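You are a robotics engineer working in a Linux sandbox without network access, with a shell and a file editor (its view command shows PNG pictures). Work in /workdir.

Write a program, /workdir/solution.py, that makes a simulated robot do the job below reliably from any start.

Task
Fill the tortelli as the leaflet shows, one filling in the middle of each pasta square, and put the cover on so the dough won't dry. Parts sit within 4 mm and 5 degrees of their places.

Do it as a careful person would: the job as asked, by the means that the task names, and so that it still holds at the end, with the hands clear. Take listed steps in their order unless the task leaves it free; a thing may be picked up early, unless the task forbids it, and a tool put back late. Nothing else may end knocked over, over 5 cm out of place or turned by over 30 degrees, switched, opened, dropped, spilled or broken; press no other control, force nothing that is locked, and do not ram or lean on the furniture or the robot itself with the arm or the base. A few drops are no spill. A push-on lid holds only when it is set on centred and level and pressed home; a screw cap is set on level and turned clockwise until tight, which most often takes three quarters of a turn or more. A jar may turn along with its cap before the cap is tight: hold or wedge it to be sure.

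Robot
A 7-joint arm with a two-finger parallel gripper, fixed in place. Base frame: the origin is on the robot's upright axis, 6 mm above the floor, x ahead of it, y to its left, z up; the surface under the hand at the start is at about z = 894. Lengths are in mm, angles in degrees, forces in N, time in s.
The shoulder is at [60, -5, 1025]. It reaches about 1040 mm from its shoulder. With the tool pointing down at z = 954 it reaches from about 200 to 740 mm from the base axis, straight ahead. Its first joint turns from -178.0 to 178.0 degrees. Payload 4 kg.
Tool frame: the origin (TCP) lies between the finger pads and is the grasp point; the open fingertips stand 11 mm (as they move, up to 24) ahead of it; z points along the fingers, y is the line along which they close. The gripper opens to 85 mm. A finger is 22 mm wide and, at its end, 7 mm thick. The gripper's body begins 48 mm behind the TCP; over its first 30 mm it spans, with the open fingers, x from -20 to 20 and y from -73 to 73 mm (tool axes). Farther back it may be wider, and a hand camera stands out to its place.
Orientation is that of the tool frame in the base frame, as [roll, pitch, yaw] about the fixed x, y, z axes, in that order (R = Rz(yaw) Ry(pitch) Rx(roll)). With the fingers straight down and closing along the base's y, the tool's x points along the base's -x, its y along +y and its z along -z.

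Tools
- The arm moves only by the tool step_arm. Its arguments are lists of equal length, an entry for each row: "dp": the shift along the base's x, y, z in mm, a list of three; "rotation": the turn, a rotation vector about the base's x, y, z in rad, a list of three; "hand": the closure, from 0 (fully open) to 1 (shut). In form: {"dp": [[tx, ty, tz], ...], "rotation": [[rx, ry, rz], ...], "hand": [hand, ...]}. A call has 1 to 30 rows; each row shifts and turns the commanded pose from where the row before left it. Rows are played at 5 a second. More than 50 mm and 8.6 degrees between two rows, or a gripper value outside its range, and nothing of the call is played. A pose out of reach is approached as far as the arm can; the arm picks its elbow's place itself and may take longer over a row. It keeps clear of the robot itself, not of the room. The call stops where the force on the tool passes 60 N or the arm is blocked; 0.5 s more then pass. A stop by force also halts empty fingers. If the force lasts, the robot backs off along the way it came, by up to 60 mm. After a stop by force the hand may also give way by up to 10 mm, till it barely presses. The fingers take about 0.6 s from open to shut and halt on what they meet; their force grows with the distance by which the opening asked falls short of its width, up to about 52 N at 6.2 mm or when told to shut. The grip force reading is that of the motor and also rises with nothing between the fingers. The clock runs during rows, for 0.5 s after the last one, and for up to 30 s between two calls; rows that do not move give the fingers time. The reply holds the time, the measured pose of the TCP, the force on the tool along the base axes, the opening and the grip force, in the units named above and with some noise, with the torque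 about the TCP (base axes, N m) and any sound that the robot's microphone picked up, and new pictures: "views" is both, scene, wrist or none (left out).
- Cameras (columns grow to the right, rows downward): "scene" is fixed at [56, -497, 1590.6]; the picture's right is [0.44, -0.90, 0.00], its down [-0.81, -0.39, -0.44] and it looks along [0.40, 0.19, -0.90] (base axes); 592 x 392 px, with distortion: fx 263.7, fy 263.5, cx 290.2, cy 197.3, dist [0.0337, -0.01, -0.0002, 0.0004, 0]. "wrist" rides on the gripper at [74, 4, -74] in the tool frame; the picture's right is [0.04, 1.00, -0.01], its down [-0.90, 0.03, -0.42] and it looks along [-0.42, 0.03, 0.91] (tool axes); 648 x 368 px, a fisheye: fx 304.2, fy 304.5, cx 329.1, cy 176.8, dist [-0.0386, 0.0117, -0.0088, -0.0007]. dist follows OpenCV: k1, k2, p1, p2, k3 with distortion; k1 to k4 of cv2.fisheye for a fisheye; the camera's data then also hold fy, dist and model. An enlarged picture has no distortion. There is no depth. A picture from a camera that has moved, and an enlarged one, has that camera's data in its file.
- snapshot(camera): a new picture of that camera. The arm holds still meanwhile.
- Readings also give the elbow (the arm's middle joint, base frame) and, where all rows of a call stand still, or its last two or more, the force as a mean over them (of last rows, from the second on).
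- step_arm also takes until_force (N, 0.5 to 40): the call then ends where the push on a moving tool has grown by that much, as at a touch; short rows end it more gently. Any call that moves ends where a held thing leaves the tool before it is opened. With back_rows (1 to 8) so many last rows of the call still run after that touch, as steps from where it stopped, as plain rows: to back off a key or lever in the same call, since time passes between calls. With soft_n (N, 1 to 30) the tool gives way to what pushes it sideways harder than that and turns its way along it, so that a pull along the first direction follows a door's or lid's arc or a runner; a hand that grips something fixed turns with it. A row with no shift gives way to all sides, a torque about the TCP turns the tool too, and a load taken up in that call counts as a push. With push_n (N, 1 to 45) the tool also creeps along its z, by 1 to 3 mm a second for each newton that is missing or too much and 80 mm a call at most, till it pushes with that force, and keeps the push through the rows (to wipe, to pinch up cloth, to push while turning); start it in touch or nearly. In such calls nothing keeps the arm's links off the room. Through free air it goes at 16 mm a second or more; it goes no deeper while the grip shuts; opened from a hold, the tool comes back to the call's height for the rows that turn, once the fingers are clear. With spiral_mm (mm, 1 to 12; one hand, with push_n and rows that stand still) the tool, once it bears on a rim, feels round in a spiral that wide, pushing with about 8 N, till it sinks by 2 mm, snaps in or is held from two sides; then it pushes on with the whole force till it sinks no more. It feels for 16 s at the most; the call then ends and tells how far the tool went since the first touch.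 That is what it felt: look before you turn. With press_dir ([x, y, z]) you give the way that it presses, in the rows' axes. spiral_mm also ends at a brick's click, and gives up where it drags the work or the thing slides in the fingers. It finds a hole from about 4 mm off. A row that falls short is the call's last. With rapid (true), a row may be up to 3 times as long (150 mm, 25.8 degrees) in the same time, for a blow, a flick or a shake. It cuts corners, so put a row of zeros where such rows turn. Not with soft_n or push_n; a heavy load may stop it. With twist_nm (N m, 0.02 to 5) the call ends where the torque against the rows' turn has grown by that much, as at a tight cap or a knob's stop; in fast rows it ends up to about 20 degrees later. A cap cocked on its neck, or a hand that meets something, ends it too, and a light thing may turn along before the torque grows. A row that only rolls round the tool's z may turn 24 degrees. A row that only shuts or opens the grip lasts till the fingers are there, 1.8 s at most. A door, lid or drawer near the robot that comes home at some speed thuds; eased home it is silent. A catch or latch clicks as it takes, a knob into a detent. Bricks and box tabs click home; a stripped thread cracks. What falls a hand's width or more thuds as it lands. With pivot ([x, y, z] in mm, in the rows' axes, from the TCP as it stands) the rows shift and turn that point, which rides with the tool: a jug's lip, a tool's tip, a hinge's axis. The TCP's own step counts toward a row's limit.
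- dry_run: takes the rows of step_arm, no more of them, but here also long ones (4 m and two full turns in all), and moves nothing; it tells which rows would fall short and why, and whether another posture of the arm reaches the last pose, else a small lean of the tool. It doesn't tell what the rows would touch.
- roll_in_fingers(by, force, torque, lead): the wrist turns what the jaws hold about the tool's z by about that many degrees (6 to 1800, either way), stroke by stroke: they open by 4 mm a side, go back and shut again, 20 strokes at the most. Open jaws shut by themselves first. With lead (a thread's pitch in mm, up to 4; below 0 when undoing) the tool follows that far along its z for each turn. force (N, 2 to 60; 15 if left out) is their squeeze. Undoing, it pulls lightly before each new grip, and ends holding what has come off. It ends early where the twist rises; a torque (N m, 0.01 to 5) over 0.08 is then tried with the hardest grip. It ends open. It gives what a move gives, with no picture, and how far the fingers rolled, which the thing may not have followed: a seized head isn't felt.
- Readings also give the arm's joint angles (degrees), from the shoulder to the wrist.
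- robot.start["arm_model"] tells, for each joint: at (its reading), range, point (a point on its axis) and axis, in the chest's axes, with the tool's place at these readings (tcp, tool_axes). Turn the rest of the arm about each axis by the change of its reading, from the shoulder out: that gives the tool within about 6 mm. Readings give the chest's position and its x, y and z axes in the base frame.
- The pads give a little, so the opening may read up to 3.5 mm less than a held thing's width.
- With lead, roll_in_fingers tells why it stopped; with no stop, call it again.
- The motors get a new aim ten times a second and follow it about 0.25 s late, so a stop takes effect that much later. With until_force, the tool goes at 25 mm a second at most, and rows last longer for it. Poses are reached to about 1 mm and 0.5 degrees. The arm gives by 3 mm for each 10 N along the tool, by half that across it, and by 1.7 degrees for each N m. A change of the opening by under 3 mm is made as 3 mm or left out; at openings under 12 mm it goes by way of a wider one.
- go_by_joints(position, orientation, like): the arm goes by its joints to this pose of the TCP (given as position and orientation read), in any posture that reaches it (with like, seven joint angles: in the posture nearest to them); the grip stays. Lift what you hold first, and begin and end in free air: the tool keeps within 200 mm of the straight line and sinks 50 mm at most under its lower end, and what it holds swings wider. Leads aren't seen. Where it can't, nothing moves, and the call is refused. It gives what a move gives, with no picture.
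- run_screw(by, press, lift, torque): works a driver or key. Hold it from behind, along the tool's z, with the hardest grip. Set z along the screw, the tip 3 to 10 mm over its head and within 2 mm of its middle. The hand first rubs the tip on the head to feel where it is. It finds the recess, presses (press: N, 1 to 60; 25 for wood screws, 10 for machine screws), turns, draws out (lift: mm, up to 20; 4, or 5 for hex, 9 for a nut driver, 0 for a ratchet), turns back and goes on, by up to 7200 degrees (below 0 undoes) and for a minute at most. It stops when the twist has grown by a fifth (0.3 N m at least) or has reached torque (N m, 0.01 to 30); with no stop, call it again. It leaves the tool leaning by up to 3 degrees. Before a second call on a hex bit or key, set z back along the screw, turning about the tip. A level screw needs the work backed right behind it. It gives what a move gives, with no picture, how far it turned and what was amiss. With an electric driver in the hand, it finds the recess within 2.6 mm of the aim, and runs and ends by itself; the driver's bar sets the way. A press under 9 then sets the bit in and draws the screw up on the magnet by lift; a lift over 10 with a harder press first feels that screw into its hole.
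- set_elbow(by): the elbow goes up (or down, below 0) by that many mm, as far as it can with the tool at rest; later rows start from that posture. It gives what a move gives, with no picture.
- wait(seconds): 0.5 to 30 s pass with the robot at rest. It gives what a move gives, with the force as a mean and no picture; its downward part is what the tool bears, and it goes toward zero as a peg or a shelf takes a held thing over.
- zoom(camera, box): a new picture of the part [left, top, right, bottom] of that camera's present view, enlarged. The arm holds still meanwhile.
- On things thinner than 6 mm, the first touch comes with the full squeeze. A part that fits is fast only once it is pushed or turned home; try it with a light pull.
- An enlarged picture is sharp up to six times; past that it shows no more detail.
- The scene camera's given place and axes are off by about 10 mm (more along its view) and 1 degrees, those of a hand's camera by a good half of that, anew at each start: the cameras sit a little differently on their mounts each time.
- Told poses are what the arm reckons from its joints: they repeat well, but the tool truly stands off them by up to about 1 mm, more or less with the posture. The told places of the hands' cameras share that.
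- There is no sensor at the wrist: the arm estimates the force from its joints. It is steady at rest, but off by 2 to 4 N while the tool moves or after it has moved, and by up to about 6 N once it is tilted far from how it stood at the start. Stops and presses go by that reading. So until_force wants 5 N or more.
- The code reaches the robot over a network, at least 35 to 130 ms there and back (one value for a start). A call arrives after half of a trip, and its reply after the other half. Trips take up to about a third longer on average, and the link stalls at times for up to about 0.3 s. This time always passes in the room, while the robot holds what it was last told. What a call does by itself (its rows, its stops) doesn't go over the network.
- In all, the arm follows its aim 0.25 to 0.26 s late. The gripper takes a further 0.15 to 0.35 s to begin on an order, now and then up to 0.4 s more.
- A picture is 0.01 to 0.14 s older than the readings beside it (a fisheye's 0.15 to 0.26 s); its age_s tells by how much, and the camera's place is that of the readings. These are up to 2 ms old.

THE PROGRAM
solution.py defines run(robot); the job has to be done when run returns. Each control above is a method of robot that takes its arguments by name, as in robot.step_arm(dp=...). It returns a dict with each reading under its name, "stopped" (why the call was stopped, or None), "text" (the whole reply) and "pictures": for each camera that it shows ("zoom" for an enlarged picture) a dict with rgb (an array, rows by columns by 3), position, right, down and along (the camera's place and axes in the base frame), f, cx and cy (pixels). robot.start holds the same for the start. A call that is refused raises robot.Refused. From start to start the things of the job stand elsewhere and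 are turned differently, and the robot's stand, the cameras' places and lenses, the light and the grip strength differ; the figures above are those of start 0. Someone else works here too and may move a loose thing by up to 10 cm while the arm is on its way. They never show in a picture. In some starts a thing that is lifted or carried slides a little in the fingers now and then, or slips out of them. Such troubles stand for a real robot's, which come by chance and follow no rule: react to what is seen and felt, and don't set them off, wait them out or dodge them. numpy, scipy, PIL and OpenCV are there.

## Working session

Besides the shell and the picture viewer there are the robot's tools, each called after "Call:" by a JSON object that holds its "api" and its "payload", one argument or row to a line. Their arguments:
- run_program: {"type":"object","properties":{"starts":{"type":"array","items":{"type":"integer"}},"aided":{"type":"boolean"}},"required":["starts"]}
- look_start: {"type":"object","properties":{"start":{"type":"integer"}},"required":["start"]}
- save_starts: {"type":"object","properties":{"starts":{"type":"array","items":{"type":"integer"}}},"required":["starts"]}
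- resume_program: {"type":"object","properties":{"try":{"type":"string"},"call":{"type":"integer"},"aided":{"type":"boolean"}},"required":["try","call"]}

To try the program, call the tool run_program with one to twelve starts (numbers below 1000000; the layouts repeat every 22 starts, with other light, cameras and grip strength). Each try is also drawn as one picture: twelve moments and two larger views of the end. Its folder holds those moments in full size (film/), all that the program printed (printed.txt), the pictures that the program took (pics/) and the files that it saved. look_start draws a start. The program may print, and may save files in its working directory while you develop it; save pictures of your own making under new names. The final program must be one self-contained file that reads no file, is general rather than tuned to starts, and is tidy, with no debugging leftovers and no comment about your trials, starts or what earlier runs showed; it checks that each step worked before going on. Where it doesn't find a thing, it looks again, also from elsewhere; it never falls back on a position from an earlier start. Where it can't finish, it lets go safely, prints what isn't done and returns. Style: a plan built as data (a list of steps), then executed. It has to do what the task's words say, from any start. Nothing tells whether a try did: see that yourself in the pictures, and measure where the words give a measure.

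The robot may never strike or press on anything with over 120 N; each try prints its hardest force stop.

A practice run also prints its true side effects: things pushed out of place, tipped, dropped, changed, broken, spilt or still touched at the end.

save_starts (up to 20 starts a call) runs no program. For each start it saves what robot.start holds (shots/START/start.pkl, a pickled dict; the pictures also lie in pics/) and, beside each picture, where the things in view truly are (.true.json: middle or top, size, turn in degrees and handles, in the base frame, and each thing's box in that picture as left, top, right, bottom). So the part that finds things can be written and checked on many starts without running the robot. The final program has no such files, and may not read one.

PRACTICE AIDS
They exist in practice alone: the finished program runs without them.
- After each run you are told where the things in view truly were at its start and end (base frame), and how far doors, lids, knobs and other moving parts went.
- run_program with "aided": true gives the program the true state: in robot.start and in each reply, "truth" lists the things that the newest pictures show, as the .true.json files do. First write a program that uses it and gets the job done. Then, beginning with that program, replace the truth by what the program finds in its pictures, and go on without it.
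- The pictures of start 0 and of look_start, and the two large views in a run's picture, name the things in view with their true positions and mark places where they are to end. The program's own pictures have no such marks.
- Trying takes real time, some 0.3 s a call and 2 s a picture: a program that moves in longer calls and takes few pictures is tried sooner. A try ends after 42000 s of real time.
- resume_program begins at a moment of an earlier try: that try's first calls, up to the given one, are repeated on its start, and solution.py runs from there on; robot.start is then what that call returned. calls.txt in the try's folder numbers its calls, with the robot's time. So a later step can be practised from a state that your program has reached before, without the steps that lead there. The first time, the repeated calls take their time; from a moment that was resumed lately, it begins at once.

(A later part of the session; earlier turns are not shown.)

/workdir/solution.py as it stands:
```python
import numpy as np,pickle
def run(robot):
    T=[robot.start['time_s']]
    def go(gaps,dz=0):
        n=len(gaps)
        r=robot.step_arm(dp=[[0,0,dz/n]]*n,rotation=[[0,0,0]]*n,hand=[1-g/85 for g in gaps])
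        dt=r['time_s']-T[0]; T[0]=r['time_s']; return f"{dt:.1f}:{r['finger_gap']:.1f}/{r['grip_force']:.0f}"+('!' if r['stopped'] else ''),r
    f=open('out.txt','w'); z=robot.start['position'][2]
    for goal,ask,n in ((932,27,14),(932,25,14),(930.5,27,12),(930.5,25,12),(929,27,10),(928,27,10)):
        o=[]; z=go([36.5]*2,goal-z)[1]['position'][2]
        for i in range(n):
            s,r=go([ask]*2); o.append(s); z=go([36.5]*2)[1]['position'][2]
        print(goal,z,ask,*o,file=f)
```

Call:
{"api": "resume_program", "payload": {
  "try": "013_start45",
  "call": 46
}}

```text
start 45: the program ran to its end; ended at 269 s after 150 calls; force stops 0; side effects: tt spinach broken; the hand isn't clear of tt spinach; picture: runs/017_start45/film.png
truly, at the start (base frame, mm): lined tortelli board middle [582.0, -128.0, 906.0], turned 2.0 degrees; frozen chickpea filling middle [573.0, 233.0, 914.0], turned -134.0 degrees; frozen chickpea filling middle [548.0, 185.0, 914.0], turned 118.0 degrees; frozen chickpea filling middle [584.0, 158.0, 914.0], turned 110.0 degrees; frozen chickpea filling middle [639.0, 236.0, 914.0], turned 38.0 degrees; frozen chickpea filling middle [520.0, 152.0, 914.0], turned -57.0 degrees; frozen spinach filling middle [468.0, 149.0, 914.0], turned 72.0 degrees; frozen spinach filling middle [709.0, 220.0, 914.0], turned -49.0 degrees; frozen spinach filling middle [717.0, 153.0, 914.0], turned 83.0 degrees; frozen spinach filling middle [635.0, 169.0, 914.0], turned 77.0 degrees; frozen spinach filling middle [477.0, 222.0, 914.0], turned -142.0 degrees; clear pasta cover middle [696.0, -452.0, 932.0], turned 5.0 degrees; filling tray middle [589.0, 182.0, 905.0], turned -84.0 degrees
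truly, at the end (base frame, mm): lined tortelli board middle [582.0, -128.0, 906.0], turned 2.0 degrees; frozen chickpea filling middle [573.0, 233.0, 914.0], turned -134.0 degrees; frozen chickpea filling middle [548.0, 185.0, 914.0], turned 118.0 degrees; frozen chickpea filling middle [584.0, 158.0, 914.0], turned 110.0 degrees; frozen chickpea filling middle [602.0, 192.0, 914.0], turned 37.0 degrees; frozen chickpea filling middle [520.0, 152.0, 914.0], turned -57.0 degrees; frozen spinach filling middle [468.0, 149.0, 914.0], turned 72.0 degrees; frozen spinach filling middle [709.0, 221.0, 914.0], turned -50.0 degrees; frozen spinach filling middle [717.0, 153.0, 914.0], turned 83.0 degrees; frozen spinach filling middle [634.0, 168.0, 914.0], turned 77.0 degrees; frozen spinach filling middle [477.0, 222.0, 914.0], turned -142.0 degrees; clear pasta cover middle [696.0, -452.0, 932.0], turned 5.0 degrees; filling tray middle [589.0, 182.0, 905.0], turned -84.0 degrees; black top knob middle [535.0, 350.0, 913.0], turned -79.0 degrees; wooden cross handle middle [670.0, 373.0, 907.0], turned -68.0 degrees; press head middle [749.0, 386.0, 957.0], turned -49.0 degrees
```

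```bash
cd /workdir && cat runs/017_start45/out.txt
```

```text
932 932.9 27 1.3:27.6/12 1.4:28.0/7 1.5:27.6/12 1.6:27.6/9 1.1:28.0/6 1.6:27.6/12 1.5:27.6/11 1.4:28.0/6 1.6:27.3/11 1.6:27.3/11 1.4:27.3/12 1.6:27.3/11 1.2:27.3/11 1.2:27.3/11
932 931.3 25 1.9:24.8/0! 1.3:24.8/0 1.2:24.8/0 1.3:24.8/0 1.4:24.5/0 1.6:25.5/0 1.4:25.5/0 1.2:25.2/0 1.3:25.2/0 1.4:25.2/0 1.3:25.2/1 1.4:25.2/0 1.4:25.2/0 1.4:25.2/0
930.5 930.3 27 1.4:27.3/1 1.3:27.3/0 1.2:27.3/0 1.4:27.3/0 1.4:27.3/0 1.4:27.3/0 1.4:27.3/0 1.4:27.3/0 1.4:27.3/0 1.4:27.3/0 1.2:27.6/0 1.3:27.3/0
930.5 930.3 25 1.3:25.5/0 1.2:25.2/0 1.3:25.2/0 1.2:25.2/0 1.4:25.2/0 1.4:25.2/0 1.2:25.2/0 1.3:24.8/0 1.4:24.8/0 1.3:24.8/0 1.2:24.8/0 1.3:24.8/0
929 929.1 27 1.4:26.9/0 1.4:26.2/0 1.4:26.9/0 1.2:26.9/0 1.5:26.9/0 1.4:26.9/0 1.3:26.9/0 1.4:26.9/0 1.3:26.9/0 1.4:26.2/0
928 928.1 27 1.2:26.2/0 1.3:26.9/0 1.4:26.9/0 1.3:27.3/0 1.4:27.3/0 1.1:27.3/0 1.4:27.6/0 1.3:27.6/0 1.2:27.3/0 1.4:27.3/0
```

```bash
cd /workdir && cp dev/devsolution.py solution.py && cat solution.py && cat build.sh && wc -l src/*.py && ls dev runs | head -100
```

```text
import sys; sys.path.insert(0,'/workdir/dev')
import sol,hook
def run(robot): hook.record(robot,sol.run)
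#!/bin/bash
cd /workdir && cat src/[a-z]_*.py > dev/sol.py
  152 src/a_geometry.py
  113 src/b_camera.py
  190 src/c_board.py
  111 src/d_leaflet.py
  116 src/e_fillings.py
  126 src/f_cover.py
  201 src/g_arm.py
  229 src/h_bench.py
  269 src/i_filler.py
  304 src/j_coverer.py
   71 src/k_plan.py
 1882 total
dev:
__pycache__
base.py
devsolution.py
hook.py
layouts.json
load.py
show.py
sol.py
t_cal.py
t_cov.py
t_edges.py
t_fill.py
t_grip.py
t_hand.py
t_knob.py
t_leaf.py
t_plan.py
t_prof.py
t_room.py
t_side.py
t_tray.py
tr.py

runs:
003_start1
004_start8
004_start9
005_start0
005_start2
006_start0
007_start22
007_start23
007_start24
007_start25
007_start26
007_start27
007_start28
007_start29
007_start30
007_start31
007_start32
008_start26
008_start33
009_start26
009_start34
009_start36
010_start26
010_start35
010_start37
010_start38
010_start39
010_start40
010_start41
010_start42
010_start43
010_start44
010_start46
010_start51
011_start0
012_start34
012_start51
013_start34
013_start44
013_start45
013_start51
014_start45
015_start44
015_start45
015_start47
015_start48
015_start49
016_start45
017_start45
```

```bash
cd /workdir && cat src/a_geometry.py src/b_camera.py src/g_arm.py
```

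```text
"""Fill the tortelli board as its leaflet shows and put the cover on.

Lengths are in mm and angles in degrees, in the robot's base frame. The hand is
always held with its jaws closing level and its camera on the outer side, so a
pose is a place, a heading and a lean from the vertical.
"""
import itertools
from dataclasses import dataclass, replace
from functools import cached_property
from typing import Callable

import cv2
import numpy as np
from scipy.ndimage import gaussian_filter1d
from scipy.optimize import least_squares
from scipy.spatial.transform import Rotation

UP = np.array([0.0, 0.0, 1.0])


class GiveUp(Exception):
    """A step can't be done."""


class Setback(Exception):
    """Something has happened that may have undone earlier steps."""


# ------------------------------------------------------------------ geometry

def unit(angle):
    """The level unit vector with this bearing."""
    return np.array([np.cos(np.radians(angle)), np.sin(np.radians(angle)), 0.0])


def bearing(vector):
    return float(np.degrees(np.arctan2(vector[1], vector[0])))


def wrap(angle, period=360.0):
    return (angle + period / 2) % period - period / 2


def flat_distance(a, b):
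    return float(np.hypot(a[0] - b[0], a[1] - b[1]))


def at_height(point, z):
    return np.array([point[0], point[1], z], float)


def level_axes(yaw):
    return np.column_stack([unit(yaw), unit(yaw + 90), UP])


def normalised(vectors):
    return vectors / np.linalg.norm(vectors, axis=-1, keepdims=True)


def meet_level(origin, rays, z):
    """Where rays from origin meet the level plane at z."""
    return origin + rays * ((z - origin[..., 2:]) / rays[..., 2:])


def plane_grid(centre, across, along, half_width, half_height, pitch):
    """Points of a regular grid on a plane, as rows by columns by 3."""
    u = np.arange(-half_width, half_width + pitch / 2, pitch)
    v = np.arange(-half_height, half_height + pitch / 2, pitch)
    return centre + u[None, :, None] * across + v[:, None, None] * along


def spokes(angles):
    """Unit vectors in a plane, as an n by 2 array."""
    return np.column_stack([np.cos(np.radians(angles)), np.sin(np.radians(angles))])


def fit_circle(points, radius, slack):
    """Centre and radius of the circle that most points lie on, and how many do."""
    def misses(x):
        return np.linalg.norm(points - x[:2], axis=1) - x[2]

    circle = [0.0, 0.0, radius]
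    for spread in (3 * slack, slack / 2):
        circle = least_squares(misses, circle, loss="cauchy", f_scale=spread).x
    return circle[:2], circle[2], int((np.abs(misses(circle)) < slack).sum())


@dataclass
class Rim:
    """A low wall round a level rectangle; centre is at the height of its top."""
    centre: np.ndarray
    yaw: float
    half: np.ndarray
    wall: float = 0.0

    def beyond(self, points):
        """How far points lie outside the wall's outer face."""
        own = (np.asarray(points, float) - self.centre) @ level_axes(self.yaw)
        return (np.abs(own[..., :2]) - self.half).max(-1)

    def distance(self, points):
        return np.abs(self.beyond(points) + self.wall / 2) - self.wall / 2

    def outline(self, per_side=1):
        corners = np.array([[1, 1], [-1, 1], [-1, -1], [1, -1], [1, 1]]) * self.half
        own = np.linspace(corners[:-1], corners[1:], per_side, endpoint=False).reshape(-1, 2)
        return self.centre + own @ level_axes(self.yaw)[:, :2].T

    def gap_to(self, other):
        return float(min(self.beyond(other.outline(20)).min(), other.beyond(self.outline()).min()))


@dataclass
class Pose:
    """A pose of the hand: its fingers lean from straight down towards heading."""
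    at: np.ndarray
    heading: float
    lean: float

    @property
    def axes(self):
        ch, sh = np.cos(np.radians(self.heading)), np.sin(np.radians(self.heading))
        cl, sl = np.cos(np.radians(self.lean)), np.sin(np.radians(self.lean))
        return np.array([[cl * ch, sh, sl * ch], [cl * sh, -ch, sl * sh], [sl, 0.0, -cl]])

    def shifted(self, by):
        return replace(self, at=self.at + by)

    def to_base(self, points):
        return self.at + np.asarray(points, float) @ self.axes.T

    def to_tool(self, points):
        return (np.asarray(points, float) - self.at) @ self.axes

    @classmethod
    def putting(cls, tool_point, place, heading, lean):
        """The pose that brings a point of the tool frame to a place."""
        pose = cls(np.asarray(place, float), heading, lean)
        return pose.shifted(-pose.axes @ tool_point)


FULL_GAP = 85.0
FINGER_HALF_WIDTH = 11.0


def fingertip_reach(gap):
    """How far the fingertips stand ahead of the TCP; they swing on 57 mm links."""
    def along(opening):
        return np.sqrt(57.0 ** 2 - (opening / 2 - 5) ** 2)
    return 11 + along(gap) - along(FULL_GAP)


# ------------------------------------------------------------------- cameras

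GAMMA = 2.2


class Picture:
    """A picture together with the place, axes and lens of its camera."""

    def __init__(self, data):
        self.rgb = np.asarray(data["rgb"], np.float32)
        self.origin = np.array(data["position"], float)
        self.axes = np.column_stack([data["right"], data["down"], data["along"]])
        self.focal = np.array([data["f"], data.get("fy", data["f"])], float)
        self.middle = np.array([data["cx"], data["cy"]], float)
        self.model = data.get("model")
        self.dist = np.array(data.get("dist", np.zeros(5)), float)
        self.usable = np.ones(self.rgb.shape[:2], np.uint8)
        if self.model == "fisheye":
            rows, columns = np.indices(self.usable.shape)
            radius = np.hypot(columns - self.middle[0], rows - self.middle[1])
            self.usable[radius > 0.92 * self.focal[0]] = 0

    @cached_property
    def tints(self):
        """The picture's tints, taken relative to its mostly grey surroundings."""
        values = tints(cv2.GaussianBlur(self.rgb, (0, 0), 0.8))
        seen = values[::4, ::4][self.usable[::4, ::4] > 0]
        seen = seen[(seen[:, 0] > np.log(50)) & (seen[:, 0] < np.log(245))]
        if len(seen) < 50:
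            return values
        grey = seen[seen[:, 2] < np.percentile(seen[:, 2], 10) + 0.25]
        return values - np.median(grey, axis=0)

    def pixels(self, points):
        local = (np.asarray(points, float) - self.origin) @ self.axes
        x, y, z = local[..., 0], local[..., 1], np.maximum(local[..., 2], 1.0)
        k = self.dist
        if self.model == "fisheye":
            r = np.hypot(x, y) + 1e-9
            t = np.arctan2(r, z)
            gain = t * np.polyval([k[3], k[2], k[1], k[0], 1], t * t) / r
            u, v = x * gain, y * gain
        else:
            x, y = np.clip(x / z, -2, 2), np.clip(y / z, -2, 2)
            r2 = np.minimum(x * x + y * y, 2.5)
            gain = np.polyval([k[4], k[1], k[0], 1], r2)
            u = x * gain + 2 * k[2] * x * y + k[3] * (r2 + 2 * x * x)
            v = y * gain + 2 * k[3] * x * y + k[2] * (r2 + 2 * y * y)
        return np.stack([u, v], -1) * self.focal + self.middle

    def rays(self, pixels):
        """Unit directions in the base frame through an n by 2 array of pixels."""
        flat = ((np.asarray(pixels, float) - self.middle) / self.focal).reshape(-1, 1, 2)
        lens = cv2.fisheye if self.model == "fisheye" else cv2
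        flat = lens.undistortPoints(flat, np.eye(3), self.dist).reshape(-1, 2)
        return normalised(np.column_stack([flat, np.ones(len(flat))]) @ self.axes.T)

    def sample(self, points, image=None):
        """The image's values at a rows by columns array of points, and which are in sight."""
        where = self.pixels(points).astype(np.float32)
        values = cv2.remap(self.rgb if image is None else image, where, None,
                           cv2.INTER_LINEAR, borderMode=cv2.BORDER_REPLICATE)
        return values, cv2.remap(self.usable, where, None, cv2.INTER_NEAREST) > 0

    def mm_per_pixel(self, point):
        return np.linalg.norm(point - self.origin) / self.focal[0]

    def plane_through(self, point):
        """Two unit vectors at right angles to each other and to the line of sight."""
        sight = normalised(point - self.origin)
        across = normalised(np.cross(sight, self.axes[:, 1]))
        return np.array([across, np.cross(sight, across)])

    def hide(self, corners):
        """Leave out what a convex body with these corners hides."""
        outline = cv2.convexHull(np.round(self.pixels(corners)).astype(np.int32))
        cv2.fillConvexPoly(self.usable, outline, 0)


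def tints(rgb):
    """Log brightness, redness against green, and yellowness against blue."""
    r, g, b = np.moveaxis(np.log(rgb + 8.0), -1, 0)
    return np.stack([(r + g) / 2, r - g, (r + g) / 2 - b], -1).astype(np.float32)


def blobs(mask, least_area):
    """The connected parts of a mask, each as an array of (column, row)."""
    count, labels, stats, _ = cv2.connectedComponentsWithStats(mask.astype(np.uint8))
    return [np.argwhere(labels == n)[:, ::-1] for n in range(1, count)
            if stats[n, cv2.CC_STAT_AREA] >= least_area]


def smooth_mask(mask, operation, size):
    kernel = cv2.getStructuringElement(cv2.MORPH_ELLIPSE, (size, size))
    return cv2.morphologyEx(mask.astype(np.uint8), operation, kernel) > 0


def without_holes(mask):
    mask = mask.astype(np.uint8)
    outlines, _ = cv2.findContours(mask, cv2.RETR_EXTERNAL, cv2.CHAIN_APPROX_SIMPLE)
    return cv2.drawContours(mask, outlines, -1, 1, cv2.FILLED) > 0


def peaks(response, offsets):
    """For each row of response: the offset of its peak, between samples, and its height."""
    rows = np.arange(len(response))
    index = response[:, 1:-1].argmax(1) + 1
    before, top, after = (response[rows, index + n] for n in (-1, 0, 1))
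    shift = 0.5 * (before - after) / np.minimum(before - 2 * top + after, -1e-9)
    is_peak = (top >= before) & (top >= after)
    return offsets[index] + np.clip(shift, -1, 1) * (offsets[1] - offsets[0]), top * is_peak


# ------------------------------------------------------------------- the arm

# Balls that enclose the hand, its camera and the wrist: centre (tool frame) and radius.
HAND_BALLS = np.array([[0, 25, -5, 32], [0, -25, -5, 32], [0, 42, -60, 36], [0, -42, -60, 36],
                       [84, 0, -86, 42], [0, 0, -110, 55], [0, 0, -180, 80], [0, 0, -300, 65]],
                      float)


class Arm:
    """Moves the hand and knows which poses it can take."""

    def __init__(self, robot):
        self.robot = robot
        self.opening = FULL_GAP
        self.note(robot.start)
        model = robot.start["arm_model"]
        shoulder, elbow, wrist = np.array(model["point"], float)[[1, 3, 5]]
        self.shoulder = np.array(robot.start["chest position"]) + at_height(
            model["point"][0], shoulder[2])
        self.upper = np.linalg.norm(elbow - shoulder)
        self.fore = np.linalg.norm(wrist - elbow)
        self.hand = np.linalg.norm(model["tcp"] - wrist)

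    def note(self, reply):
        self.axes = Rotation.from_euler("xyz", reply["orientation"], degrees=True).as_matrix()
        self.pose = Pose(np.array(reply["position"], float), bearing(self.axes[:, 1]) + 90,
                         np.degrees(np.arctan2(self.axes[2, 0], -self.axes[2, 2])))
        self.joints = np.array(reply["joint angles"], float)
        self.gap = reply["finger_gap"]
        self.force = np.array(reply["contact_force"], float)

    def azimuth(self, point):
        return bearing(point - self.shoulder)

    def posture(self, pose):
        """The joint angles that reach a pose with the elbow up, or None."""
        axes = pose.axes
        wrist = pose.at - self.hand * axes[:, 2] - self.shoulder
        span, radius = np.linalg.norm(wrist), np.hypot(wrist[0], wrist[1])
        if not 290 < span < self.upper + self.fore - 8 or radius < 170:
            return None

        def corner(a, b, opposite):
            return np.arccos((a * a + b * b - opposite * opposite) / (2 * a * b))

        tilt = np.arctan2(radius, wrist[2]) - corner(self.upper, span, self.fore)
        fold = np.pi - corner(self.upper, self.fore, span)
        forearm = level_axes(bearing(wrist)) @ Rotation.from_euler("y", tilt + fold).as_matrix()
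        hand = forearm.T @ axes * [-1, -1, 1]
        twist, roll = np.arctan2(hand[1, 2], hand[0, 2]), np.arctan2(hand[2, 1], -hand[2, 0])
        bend = np.arccos(np.clip(hand[2, 2], -1, 1))
        return np.array([bearing(wrist), *np.degrees([tilt, 0, fold, -twist, bend, -roll])])

    def between(self, start, end, share):
        """A pose on the straight way from start to end; the camera never swings inward."""
        inner, outer = self.azimuth(start.at), self.azimuth(end.at)
        wound = self.joints[6] if start is self.pose else 0.0
        off_radial = wound + wrap(start.heading - inner - wound)
        turn = wrap(end.heading - outer) - off_radial + wrap(outer - inner)
        return Pose(start.at + share * (end.at - start.at), start.heading + share * turn,
                    start.lean + share * (end.lean - start.lean))

    def rows(self, poses):
        """The shift and the turn from each pose to the next, beginning where the hand is."""
        places = np.array([self.pose.at] + [pose.at for pose in poses])
        turns = Rotation.from_matrix(np.array([self.axes] + [pose.axes for pose in poses]))
        return np.hstack([np.diff(places, axis=0), (turns[1:] * turns[:-1].inv()).as_rotvec()])

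    def order(self, rows):
        closure = float(np.clip(1 - self.opening / FULL_GAP, 0, 1))
        return dict(dp=rows[:, :3].tolist(), rotation=rows[:, 3:].tolist(),
                    hand=[closure] * len(rows))

    def play(self, poses, **options):
        """Go through poses, one a row. False if the arm was stopped on the way."""
        rows = self.rows(poses)
        lengths = np.linalg.norm(rows.reshape(-1, 2, 3), axis=2) / [48.0, np.radians(8.2)]
        parts = lengths.max(1).astype(int) + 1
        rows = np.repeat(rows / parts[:, None], parts, axis=0)
        for first in range(0, len(rows), 30):
            reply = self.robot.step_arm(**self.order(rows[first:first + 30]), **options)
            self.note(reply)
            if reply["stopped"]:
                return False
        return True

    def move(self, goal, speed=200.0):
        """Ease to a pose in a straight line and come to rest. True if it was reached."""
        start, end = self.pose, self.between(self.pose, goal, 1)
        turn = np.hypot(end.heading - start.heading, end.lean - start.lean)
        count = int(5 * max(np.linalg.norm(end.at - start.at), 5 * turn) / speed) + 2
        paces = np.array([0.5] + [1.0] * (count - 2) + [0.5])
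        poses = [self.between(start, goal, share) for share in np.cumsum(paces) / paces.sum()]
        return self.play(poses + [goal]) and self.is_at(goal)

    def is_at(self, goal):
        return (np.linalg.norm(self.pose.at - goal.at) < 5
                and np.abs(self.axes - goal.axes).max() < 0.05)

    def feel(self, goal, speed=10.0, force=5.0):
        """Creep to a pose. True if the hand touched something before it got there."""
        start = self.pose
        count = int(5 * np.linalg.norm(goal.at - start.at) / speed) + 1
        poses = [self.between(start, goal, n / count) for n in range(1, count + 1)]
        return not self.play(poses, until_force=force)

    def set_opening(self, opening):
        self.opening = opening
        self.note(self.robot.step_arm(**self.order(np.zeros((2, 6)))))

    def rise(self, by):
        return self.move(self.pose.shifted(by * UP), 150)

    def holds(self):
        return self.gap > max(self.opening + 1.2, 12)

    def rest(self):
        self.note(self.robot.wait(seconds=0.5))

    def tool_at(self, joints):
        """The place and axes of the tool at these joint angles."""
        model = self.robot.start["arm_model"]
        place, axes = np.array(model["tcp"]), Rotation.from_matrix(np.transpose(model["tool_axes"]))
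        chain = zip(model["point"], model["axis"], joints - np.array(model["at"]))
        for point, axis, change in reversed(list(chain)):
            turn = Rotation.from_rotvec(change * np.array(axis), degrees=True)
            place, axes = point + turn.apply(place - point), turn * axes
        return place + self.robot.start["chest position"], axes

    def turn_joints(self, joints, halvings=2):
        """Go through free air to these joint angles, by halves if the whole way is refused."""
        place, axes = self.tool_at(joints)
        try:
            self.note(self.robot.go_by_joints(
                position=place.tolist(), like=joints.tolist(),
                orientation=axes.as_euler("xyz", degrees=True).tolist()))
            return True
        except self.robot.Refused:
            middle = (self.joints + joints) / 2
            stays_high = self.tool_at(middle)[0][2] > min(place[2], self.pose.at[2]) - 50
            return (halvings > 0 and stays_high and self.turn_joints(middle, halvings - 1)
                    and self.turn_joints(joints, halvings - 1))

    def swing(self, goal):
        """Go through free air to about this pose, and arrive with the elbow up."""
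        return self.turn_joints(self.posture(goal)) or self.move(goal)

    def raise_elbow(self):
        """Bring the elbow back up if it has drifted to one side."""
        if abs(self.joints[2]) > 30 and self.joints[1] > 20:
            try:
                self.note(self.robot.set_elbow(by=100))
            except self.robot.Refused:
                pass


class Eye:
    """The hand's camera, with the correction of its mount once that is known."""

    def __init__(self, robot, arm):
        self.robot, self.arm = robot, arm
        self.shift, self.turn = np.zeros(3), np.eye(3)
        self.mount = Picture(robot.start["pictures"]["wrist"])
        self.mount.origin = (self.mount.origin - arm.pose.at) @ arm.axes
        self.mount.axes = arm.axes.T @ self.mount.axes

    def develop(self, data):
        """Correct a picture's camera and blank out the fingers."""
        picture = Picture(data)
        picture.origin = picture.origin + picture.axes @ self.shift
        picture.axes = picture.axes @ self.turn
        inner, tip = self.arm.gap / 2, fingertip_reach(self.arm.gap)
        pad = [(12.5, inner - 1, tip + 1.5), (12.5, inner + 10, tip + 1.5),
               (12.5, inner - 1, tip - 40), (12.5, inner + 20, tip - 40)]
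        links = [(20, inner - 4, tip - 37), (20, inner + 32, tip - 37), (20, 0, -50), (38, 0, -75),
                 (20, 78, -75)]
        for part, side in itertools.product((pad, links), (1, -1)):
            corners = np.vstack([np.multiply(part, [face, side, 1]) for face in (1, -1)])
            picture.hide(self.arm.pose.at + corners @ self.arm.axes.T)
        return picture

    def look(self):
        return self.develop(self.robot.snapshot(camera="wrist")["pictures"]["wrist"])

    def zoom(self, target, size):
        """An enlarged picture, size wide, around target; it comes out square for any box."""
        mount, target = self.mount, (target - self.arm.pose.at) @ self.arm.axes
        ends = mount.pixels(target + np.outer([-size / 2, size / 2], mount.axes[:, 0]))
        widest = mount.middle[0] + 0.8 * mount.focal[0] * np.array([-1, 1])
        left, right = np.clip(ends[:, 0], widest[0] + [0, 40], widest[1] - [40, 0])
        row = np.clip(ends[:, 1].mean(), 12, len(mount.usable) - 12)
        box = [int(value) for value in (left, row - 12, right, row + 12)]
        return self.develop(self.robot.zoom(camera="wrist", box=box)["pictures"]["zoom"])

    def aimed(self, target, distance, heading, lean, above_axis):
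        """The pose that shows target from this distance, above the picture's middle."""
        angle = np.radians(above_axis)
        sight = self.mount.axes @ [0, -np.sin(angle), np.cos(angle)]
        return Pose.putting(self.mount.origin + distance * sight, target, heading, lean)
```

```bash
cd /workdir && cat src/e_fillings.py src/h_bench.py
```

```text
# ----------------------------------------------- the fillings and their tray

# From above a filling looks like a ball whose centre lies FILLING_HEART over its foot.
FILLING_RADIUS, FILLING_HEART = 15.0, 6.0
TRAY_FLOOR, TRAY_RIM_TOP, TRAY_WALL = 4.0, 12.5, 3.5
TRAY_LENGTHS, TRAY_WIDTHS = (235, 350), (120, 190)


@dataclass(eq=False)
class Filling:
    kind: str
    foot: np.ndarray


def kind_masks(values):
    red, yellow = values[..., 1], values[..., 2]
    return {"spinach": (red < -0.08) & (yellow > 0.15),
            "chickpea": (red > -0.04) & (red < 0.21) & (yellow > 0.27) & (yellow < 0.82)}


def outline_filling(picture, heart, radius):
    """The kind of the filling that shows near heart and the ray to its centre, or None."""
    directions, steps = spokes(np.arange(0, 360, 7.5)), np.arange(0.3, 1.42, 0.03) * radius
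    for _ in range(2):
        plane = picture.plane_through(heart)
        values, seen = picture.sample(heart + steps[:, None] * (directions @ plane)[:, None],
                                      picture.tints)
        hues = np.stack([values[..., 1], np.exp(-values[..., 2])], -1)
        unlike = np.linalg.norm(hues - np.median(hues[:, :8], (0, 1)), axis=2)
        found, strength = peaks(gaussian_filter1d(unlike, 2, axis=1, order=1), steps)
        clear = seen.all(1) & (strength > 0.008)
        if clear.sum() < 28:
            return None
        shift, size, agreeing = fit_circle(found[clear, None] * directions[clear], radius,
                                           max(1.0, picture.mm_per_pixel(heart)))
        heart = heart + shift @ plane
    own = np.median(values[:, :12], (0, 1))
    DEBUG.update(size=size/radius, agreeing=agreeing, own=own)
    kinds = [kind for kind, fits in kind_masks(own).items() if fits]
    if kinds and agreeing >= 26 and 0.85 < size / radius < 1.15:
        return kinds[0], normalised(heart - picture.origin)
    return None

DEBUG = {}

def find_fillings(picture, scale, floor_at, likely=()):
    """The fillings in a picture; floor_at gives the height of what lies under a place."""
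    radius, heart, pitch = FILLING_RADIUS * scale, FILLING_HEART * scale, 2.0
    z = floor_at(picture.origin) + heart
    reach = 1.3 * (picture.origin[2] - z)
    points = plane_grid(at_height(picture.origin, z), unit(0), unit(90), reach, reach, pitch)
    values, seen = picture.sample(points, picture.tints)
    guesses = []
    for mask in kind_masks(values).values():
        mask = smooth_mask(mask & seen, cv2.MORPH_CLOSE, 3).astype(np.uint8)
        depth = cv2.GaussianBlur(cv2.distanceTransform(mask, cv2.DIST_L2, 5), (0, 0), 1) * pitch
        is_peak = depth == cv2.dilate(depth, np.ones((9, 9)))
        guesses += list(points[is_peak & (depth > 0.45 * radius) & (depth < 1.4 * radius)])
    fillings = []
    for guess in guesses[:60] + [place + heart * UP for place in likely]:
        if any(flat_distance(guess, other.foot) < radius for other in fillings):
            continue
        outline = outline_filling(picture, guess, radius)
        if outline:
            kind, ray = outline
            foot = meet_level(picture.origin, ray, floor_at(guess) + heart) - heart * UP
            if all(flat_distance(foot, other.foot) > radius for other in fillings):
                fillings.append(Filling(kind, foot)); fillings[-1].debug = dict(DEBUG)
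    return fillings


def best_pair(profile, offsets, spans):
    """The two offsets, a span apart, at which a profile is highest, and their score."""
    apart = offsets[None, :] - offsets[:, None]
    strength = np.sqrt(np.maximum(profile, 0))
    scores = np.outer(strength, strength) * ((apart > spans[0]) & (apart < spans[1]))
    return offsets[list(np.unravel_index(scores.argmax(), scores.shape))], scores.max()


def find_tray(picture, near, table):
    """The tray's rim, which shows as a thin dark and yellowish line, or None."""
    pitch, reach = 1.5, 270
    offsets = np.arange(-reach, reach + pitch / 2, pitch)
    centre = at_height(near, table + TRAY_RIM_TOP)
    values, seen = picture.sample(plane_grid(centre, unit(0), unit(90), reach, reach, pitch),
                                  picture.tints)
    lines = cv2.morphologyEx(values[..., 2] - 0.3 * values[..., 0], cv2.MORPH_TOPHAT,
                             cv2.getStructuringElement(cv2.MORPH_ELLIPSE, (11, 11)))
    lines = (np.clip(lines - 0.03, 0, 0.25) * seen).astype(np.float32)

    def rectangle(yaw):
        turn = cv2.getRotationMatrix2D((reach / pitch,) * 2, float(yaw), 1)
        turned = cv2.warpAffine(lines, turn, lines.shape)
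        sides, _ = best_pair(turned[:, np.abs(offsets) < 130].mean(1), offsets, TRAY_WIDTHS)
        along = turned[(offsets > sides[0]) & (offsets < sides[1])].sum(0) * pitch / 150
        ends, end_score = best_pair(along, offsets, TRAY_LENGTHS)
        across = turned[:, (offsets > ends[0]) & (offsets < ends[1])].sum(1) * pitch / 290
        sides, side_score = best_pair(across, offsets, TRAY_WIDTHS)
        return np.sqrt(side_score * end_score), yaw, (along, ends), (across, sides)

    def outer_face(profile, line, outward):
        places = line + outward * np.arange(0, 9, 0.25)
        heights = np.interp(places, offsets, profile)
        return places[np.argmax(heights < 0.6 * heights[0])]

    yaw = max(map(rectangle, np.arange(0, 180, 2)))[1]
    score, yaw, *both = max(map(rectangle, yaw + np.arange(-2, 2.1, 0.25)))
    DEBUG.update(score=score)
    if score < 0.08:
        return None
    faces = np.array([[outer_face(profile, line, outward) for line, outward in zip(pair, (-1, 1))]
                      for profile, pair in both])
    return Rim(centre + level_axes(yaw)[:, :2] @ faces.mean(1), yaw,
               (faces[:, 1] - faces[:, 0]) / 2 + 1, TRAY_WALL)


# ------------------------------------------------ finding the way on the bench

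ROUGH_TABLE = 894.0

# Where the board is seen from to calibrate: distance, heading off the radial, lean.
CALIBRATION_VIEWS = [(320, 0, 25), (300, 0, 50), (230, 75, 25), (170, 0, 15), (230, -75, 25),
                     (230, 0, 0)]


class Bench:
    """What is known of the bench, and the moves and looks that keep it up to date."""

    def __init__(self, robot):
        self.robot = robot
        self.arm = Arm(robot)
        self.eye = Eye(robot, self.arm)
        self.board = self.leaflet = self.tray = None
        self.fillings = []

    @property
    def table(self):
        return self.board.table if self.board else ROUGH_TABLE

    def room_around(self, pose):
        """The least distance from the hand to the leaflet and the wall."""
        if self.leaflet is None:
            return np.inf
        centres = pose.to_base(HAND_BALLS[:, :3])
        nearest = np.minimum(self.leaflet.distance(centres), self.leaflet.wall_distance(centres))
        return float((nearest - HAND_BALLS[:, 3]).min())

    def allows(self, pose, margin=15.0):
        joints = self.arm.posture(pose)
        return joints is not None and joints[5] < 110 and self.room_around(pose) > margin

    def is_easy(self, pose, margin=15.0):
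        """Allowed, and well away from the postures in which the arm's joints whirl."""
        if not self.allows(pose, margin):
            return False
        joints = self.arm.posture(pose)
        return joints[1] > 4 and joints[5] > 14 and abs(joints[4]) < 50 and abs(joints[6]) < 125

    def travel(self, goal, speed=200.0):
        """Move to a pose, bending the way towards the robot where the leaflet is in it."""
        self.arm.raise_elbow()
        arm, start = self.arm, self.arm.pose
        margin = min(20, self.room_around(start) - 2, self.room_around(goal) - 2)

        def is_free(route):
            return all(self.allows(arm.between(a, b, share), margin)
                       for a, b in zip([start] + route, route)
                       for share in np.linspace(0.1, 0.95, 10))

        middle = arm.between(start, goal, 0.5)
        inward = -unit(arm.azimuth(middle.at))
        routes = [[goal]] + [[middle.shifted(inward * by), goal] for by in (50, 100, 160, -50)]
        routes += [[start.shifted(inward * by), goal.shifted(inward * by), goal]
                   for by in (80, 160)]
        route = next(filter(is_free, routes), None)
        return route is not None and all(arm.move(pose, speed) for pose in route)

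    def view(self, target, distance, off_radial=0, lean=25):
        """Bring the camera to the easy viewpoint that is nearest to the one asked."""
        def cost(choice):
            turn, other_lean, above_axis, farther = choice
            return (0.6 * abs(turn) + abs(other_lean - lean) + 0.7 * abs(above_axis - 8)
                    + 0.5 * farther)

        choices = itertools.product(range(-60, 61, 10), range(0, 76, 5), (0, 8, 16), (0, 50, 100))
        heading, failures = self.arm.azimuth(target) + off_radial, 0
        for turn, other_lean, above_axis, farther in sorted(choices, key=cost):
            pose = self.eye.aimed(target, distance + farther, heading + turn, other_lean,
                                  above_axis)
            if pose.at[2] > max(target[2] + 45, self.table + 75) and self.is_easy(pose, 30):
                if self.travel(pose):
                    return
                failures += 1
                if failures == 4:
                    break
        raise GiveUp("there is no viewpoint that the arm can reach")

    def overlook(self, azimuth, lean=55):
        """Hold the camera high, where it sees much of the bench. True if it got there."""
        wrist = self.arm.shoulder + 345 * unit(azimuth) + 430 * UP
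        arrived = self.arm.swing(Pose.putting([0, 0, -self.arm.hand], wrist, azimuth, lean))
        self.arm.rest()
        return arrived

    def back_off(self):
        """Draw the hand up and back, and give the arm its usual posture again."""
        pose = self.arm.pose
        lacking = self.table + 190 - pose.at[2]
        if lacking > 0:
            self.arm.move(pose.shifted(lacking * (UP - at_height(pose.axes[:, 2], 0))))
        self.overlook(self.arm.azimuth(pose.at), 35)

    def let_go(self):
        """Set down whatever is held, and take the open hand away."""
        arm = self.arm
        if arm.holds():
            arm.feel(replace(arm.pose, at=at_height(arm.pose.at, self.table + 20)), 20, 6)
            arm.set_opening(arm.gap + 10)
            arm.rise(50)
        arm.opening = FULL_GAP
        self.back_off()

    def overviews(self, azimuths, lean):
        """Pictures from high up, in one direction after another."""
        return (self.eye.look() for azimuth in azimuths if self.overlook(azimuth, lean))

    def scene(self):
        return Picture(self.robot.snapshot(camera="scene")["pictures"]["scene"])

    def spot_board(self):
        """Get the board's rough place from the fixed camera, or else by looking around."""
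        z = self.table + PASTA_TOP
        for picture in itertools.chain([self.scene()], self.overviews((0, -40, 40, -80, 80), 25)):
            board = spot_board(picture, z)
            if board:
                return board
        raise GiveUp("the board is nowhere to be seen")

    def leaflet_sightings(self):
        """Look for the leaflet from one place after another, pausing wherever it shows."""
        ahead = self.arm.azimuth(self.board.centre)
        for lean in (55, 68):
            for picture in self.overviews(ahead + np.array([0, 20, -20, 45, -45]), lean):
                leaflet = find_leaflet(picture, self.table)
                if leaflet:
                    self.leaflet = leaflet
                    yield leaflet

    def locate_leaflet(self):
        next(self.leaflet_sightings(), None)

    def read_leaflet(self):
        for leaflet in self.leaflet_sightings():
            middle = leaflet.to_base([0, 0.5])
            self.overlook(self.arm.azimuth(middle))
            picture = self.eye.zoom(middle, 1.25 * leaflet.width)
            steps = read_leaflet(picture, find_leaflet(picture, self.table) or leaflet)
            if steps:
                return steps
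        raise GiveUp("the leaflet can't be read")

    def calibrate(self):
        """Measure the board, the bench's height and the camera's mount together."""
        for _ in range(3):
            sightings, board = [], self.board
            for distance, off_radial, lean in CALIBRATION_VIEWS:
                self.view(board.centre, distance, off_radial, lean)
                picture = self.eye.look()
                seen = (sightings and fit_board(picture, board, (22, 8, 3), fit_scale=True)
                        or find_board(picture, board.centre[2]))
                if not seen:
                    continue
                if not sightings:
                    board = seen
                sightings.append((picture, *trace_grid(picture, seen, 4)[:2]))
                if len(sightings) > 1:
                    shift, turn, board, scatter = calibrate(sightings, board)
            if len(sightings) >= 5 and scatter < 0.3:
                self.eye.shift, self.eye.turn = shift, turn
                self.board = board
                print('CAL', shift.round(1), Rotation.from_matrix(turn).as_rotvec(degrees=True).round(2), board, scatter, [len(s[1]) for s in sightings])
                return
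            self.board = self.spot_board()
        raise GiveUp("the board can't be measured")

    def past_leaflet(self, picture):
        picture.hide(self.leaflet.sheet)
        return picture

    def floor_at(self, point):
        if self.board.rim.beyond(point) < 0:
            return self.board.centre[2]
        if self.tray and self.tray.beyond(point) < 0:
            return self.table + TRAY_FLOOR
        return self.table

    def sweep(self, lean):
        """Pictures of the whole bench from high up, beginning where the hand is."""
        ahead, here = self.arm.azimuth(self.board.centre), self.arm.azimuth(self.arm.pose.at)
        azimuths = sorted(ahead + np.arange(-75, 76, 25),
                          key=lambda azimuth: abs(azimuth - ahead) + abs(azimuth - here) / 10)
        return map(self.past_leaflet,
                   self.overviews([azimuth for azimuth in azimuths if abs(azimuth) < 100], lean))

    def track_board(self, picture):
        """Update the board from a picture. False if it isn't about where it was."""
        board = fit_board(picture, self.board)
        self.board = board or self.board
        return board is not None

    def relocate_board(self):
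        self.view(self.board.centre, 330)
        for picture in itertools.chain([self.eye.zoom(self.board.centre, 620)], self.sweep(25)):
            board = find_board(picture, self.board.centre[2], self.board.scale)
            if board:
                self.board = board
                return self.note_fillings(picture)
        raise GiveUp("the board is nowhere to be seen")

    def note_fillings(self, picture, likely=()):
        """Update the list of fillings from a picture, and return those that it shows."""
        found = find_fillings(picture, self.board.scale, self.floor_at,
                              [*likely, *(filling.foot for filling in self.fillings)])

        def is_outdated(foot):
            ring = foot + 25 * spokes(np.arange(0, 360, 30)) @ np.eye(2, 3)
            steep = flat_distance(foot, picture.origin) < 0.7 * (picture.origin[2] - foot[2])
            return (steep and picture.sample(ring[None])[1].all()
                    or any(flat_distance(foot, other.foot) < 22 for other in found))

        self.fillings = found + [old for old in self.fillings if not is_outdated(old.foot)]
        return found

    def survey(self, place, distance=300):
        """Look down on a place and note the board, the tray and the fillings there."""
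        self.view(place, distance)
        picture = self.past_leaflet(self.eye.zoom(place, 1.6 * distance))
        if self.board.rim.beyond(place) < 0:
            if not self.track_board(picture):
                return self.relocate_board()
        else:
            self.tray = find_tray(picture, place, self.table) or self.tray
        return self.note_fillings(picture)
```

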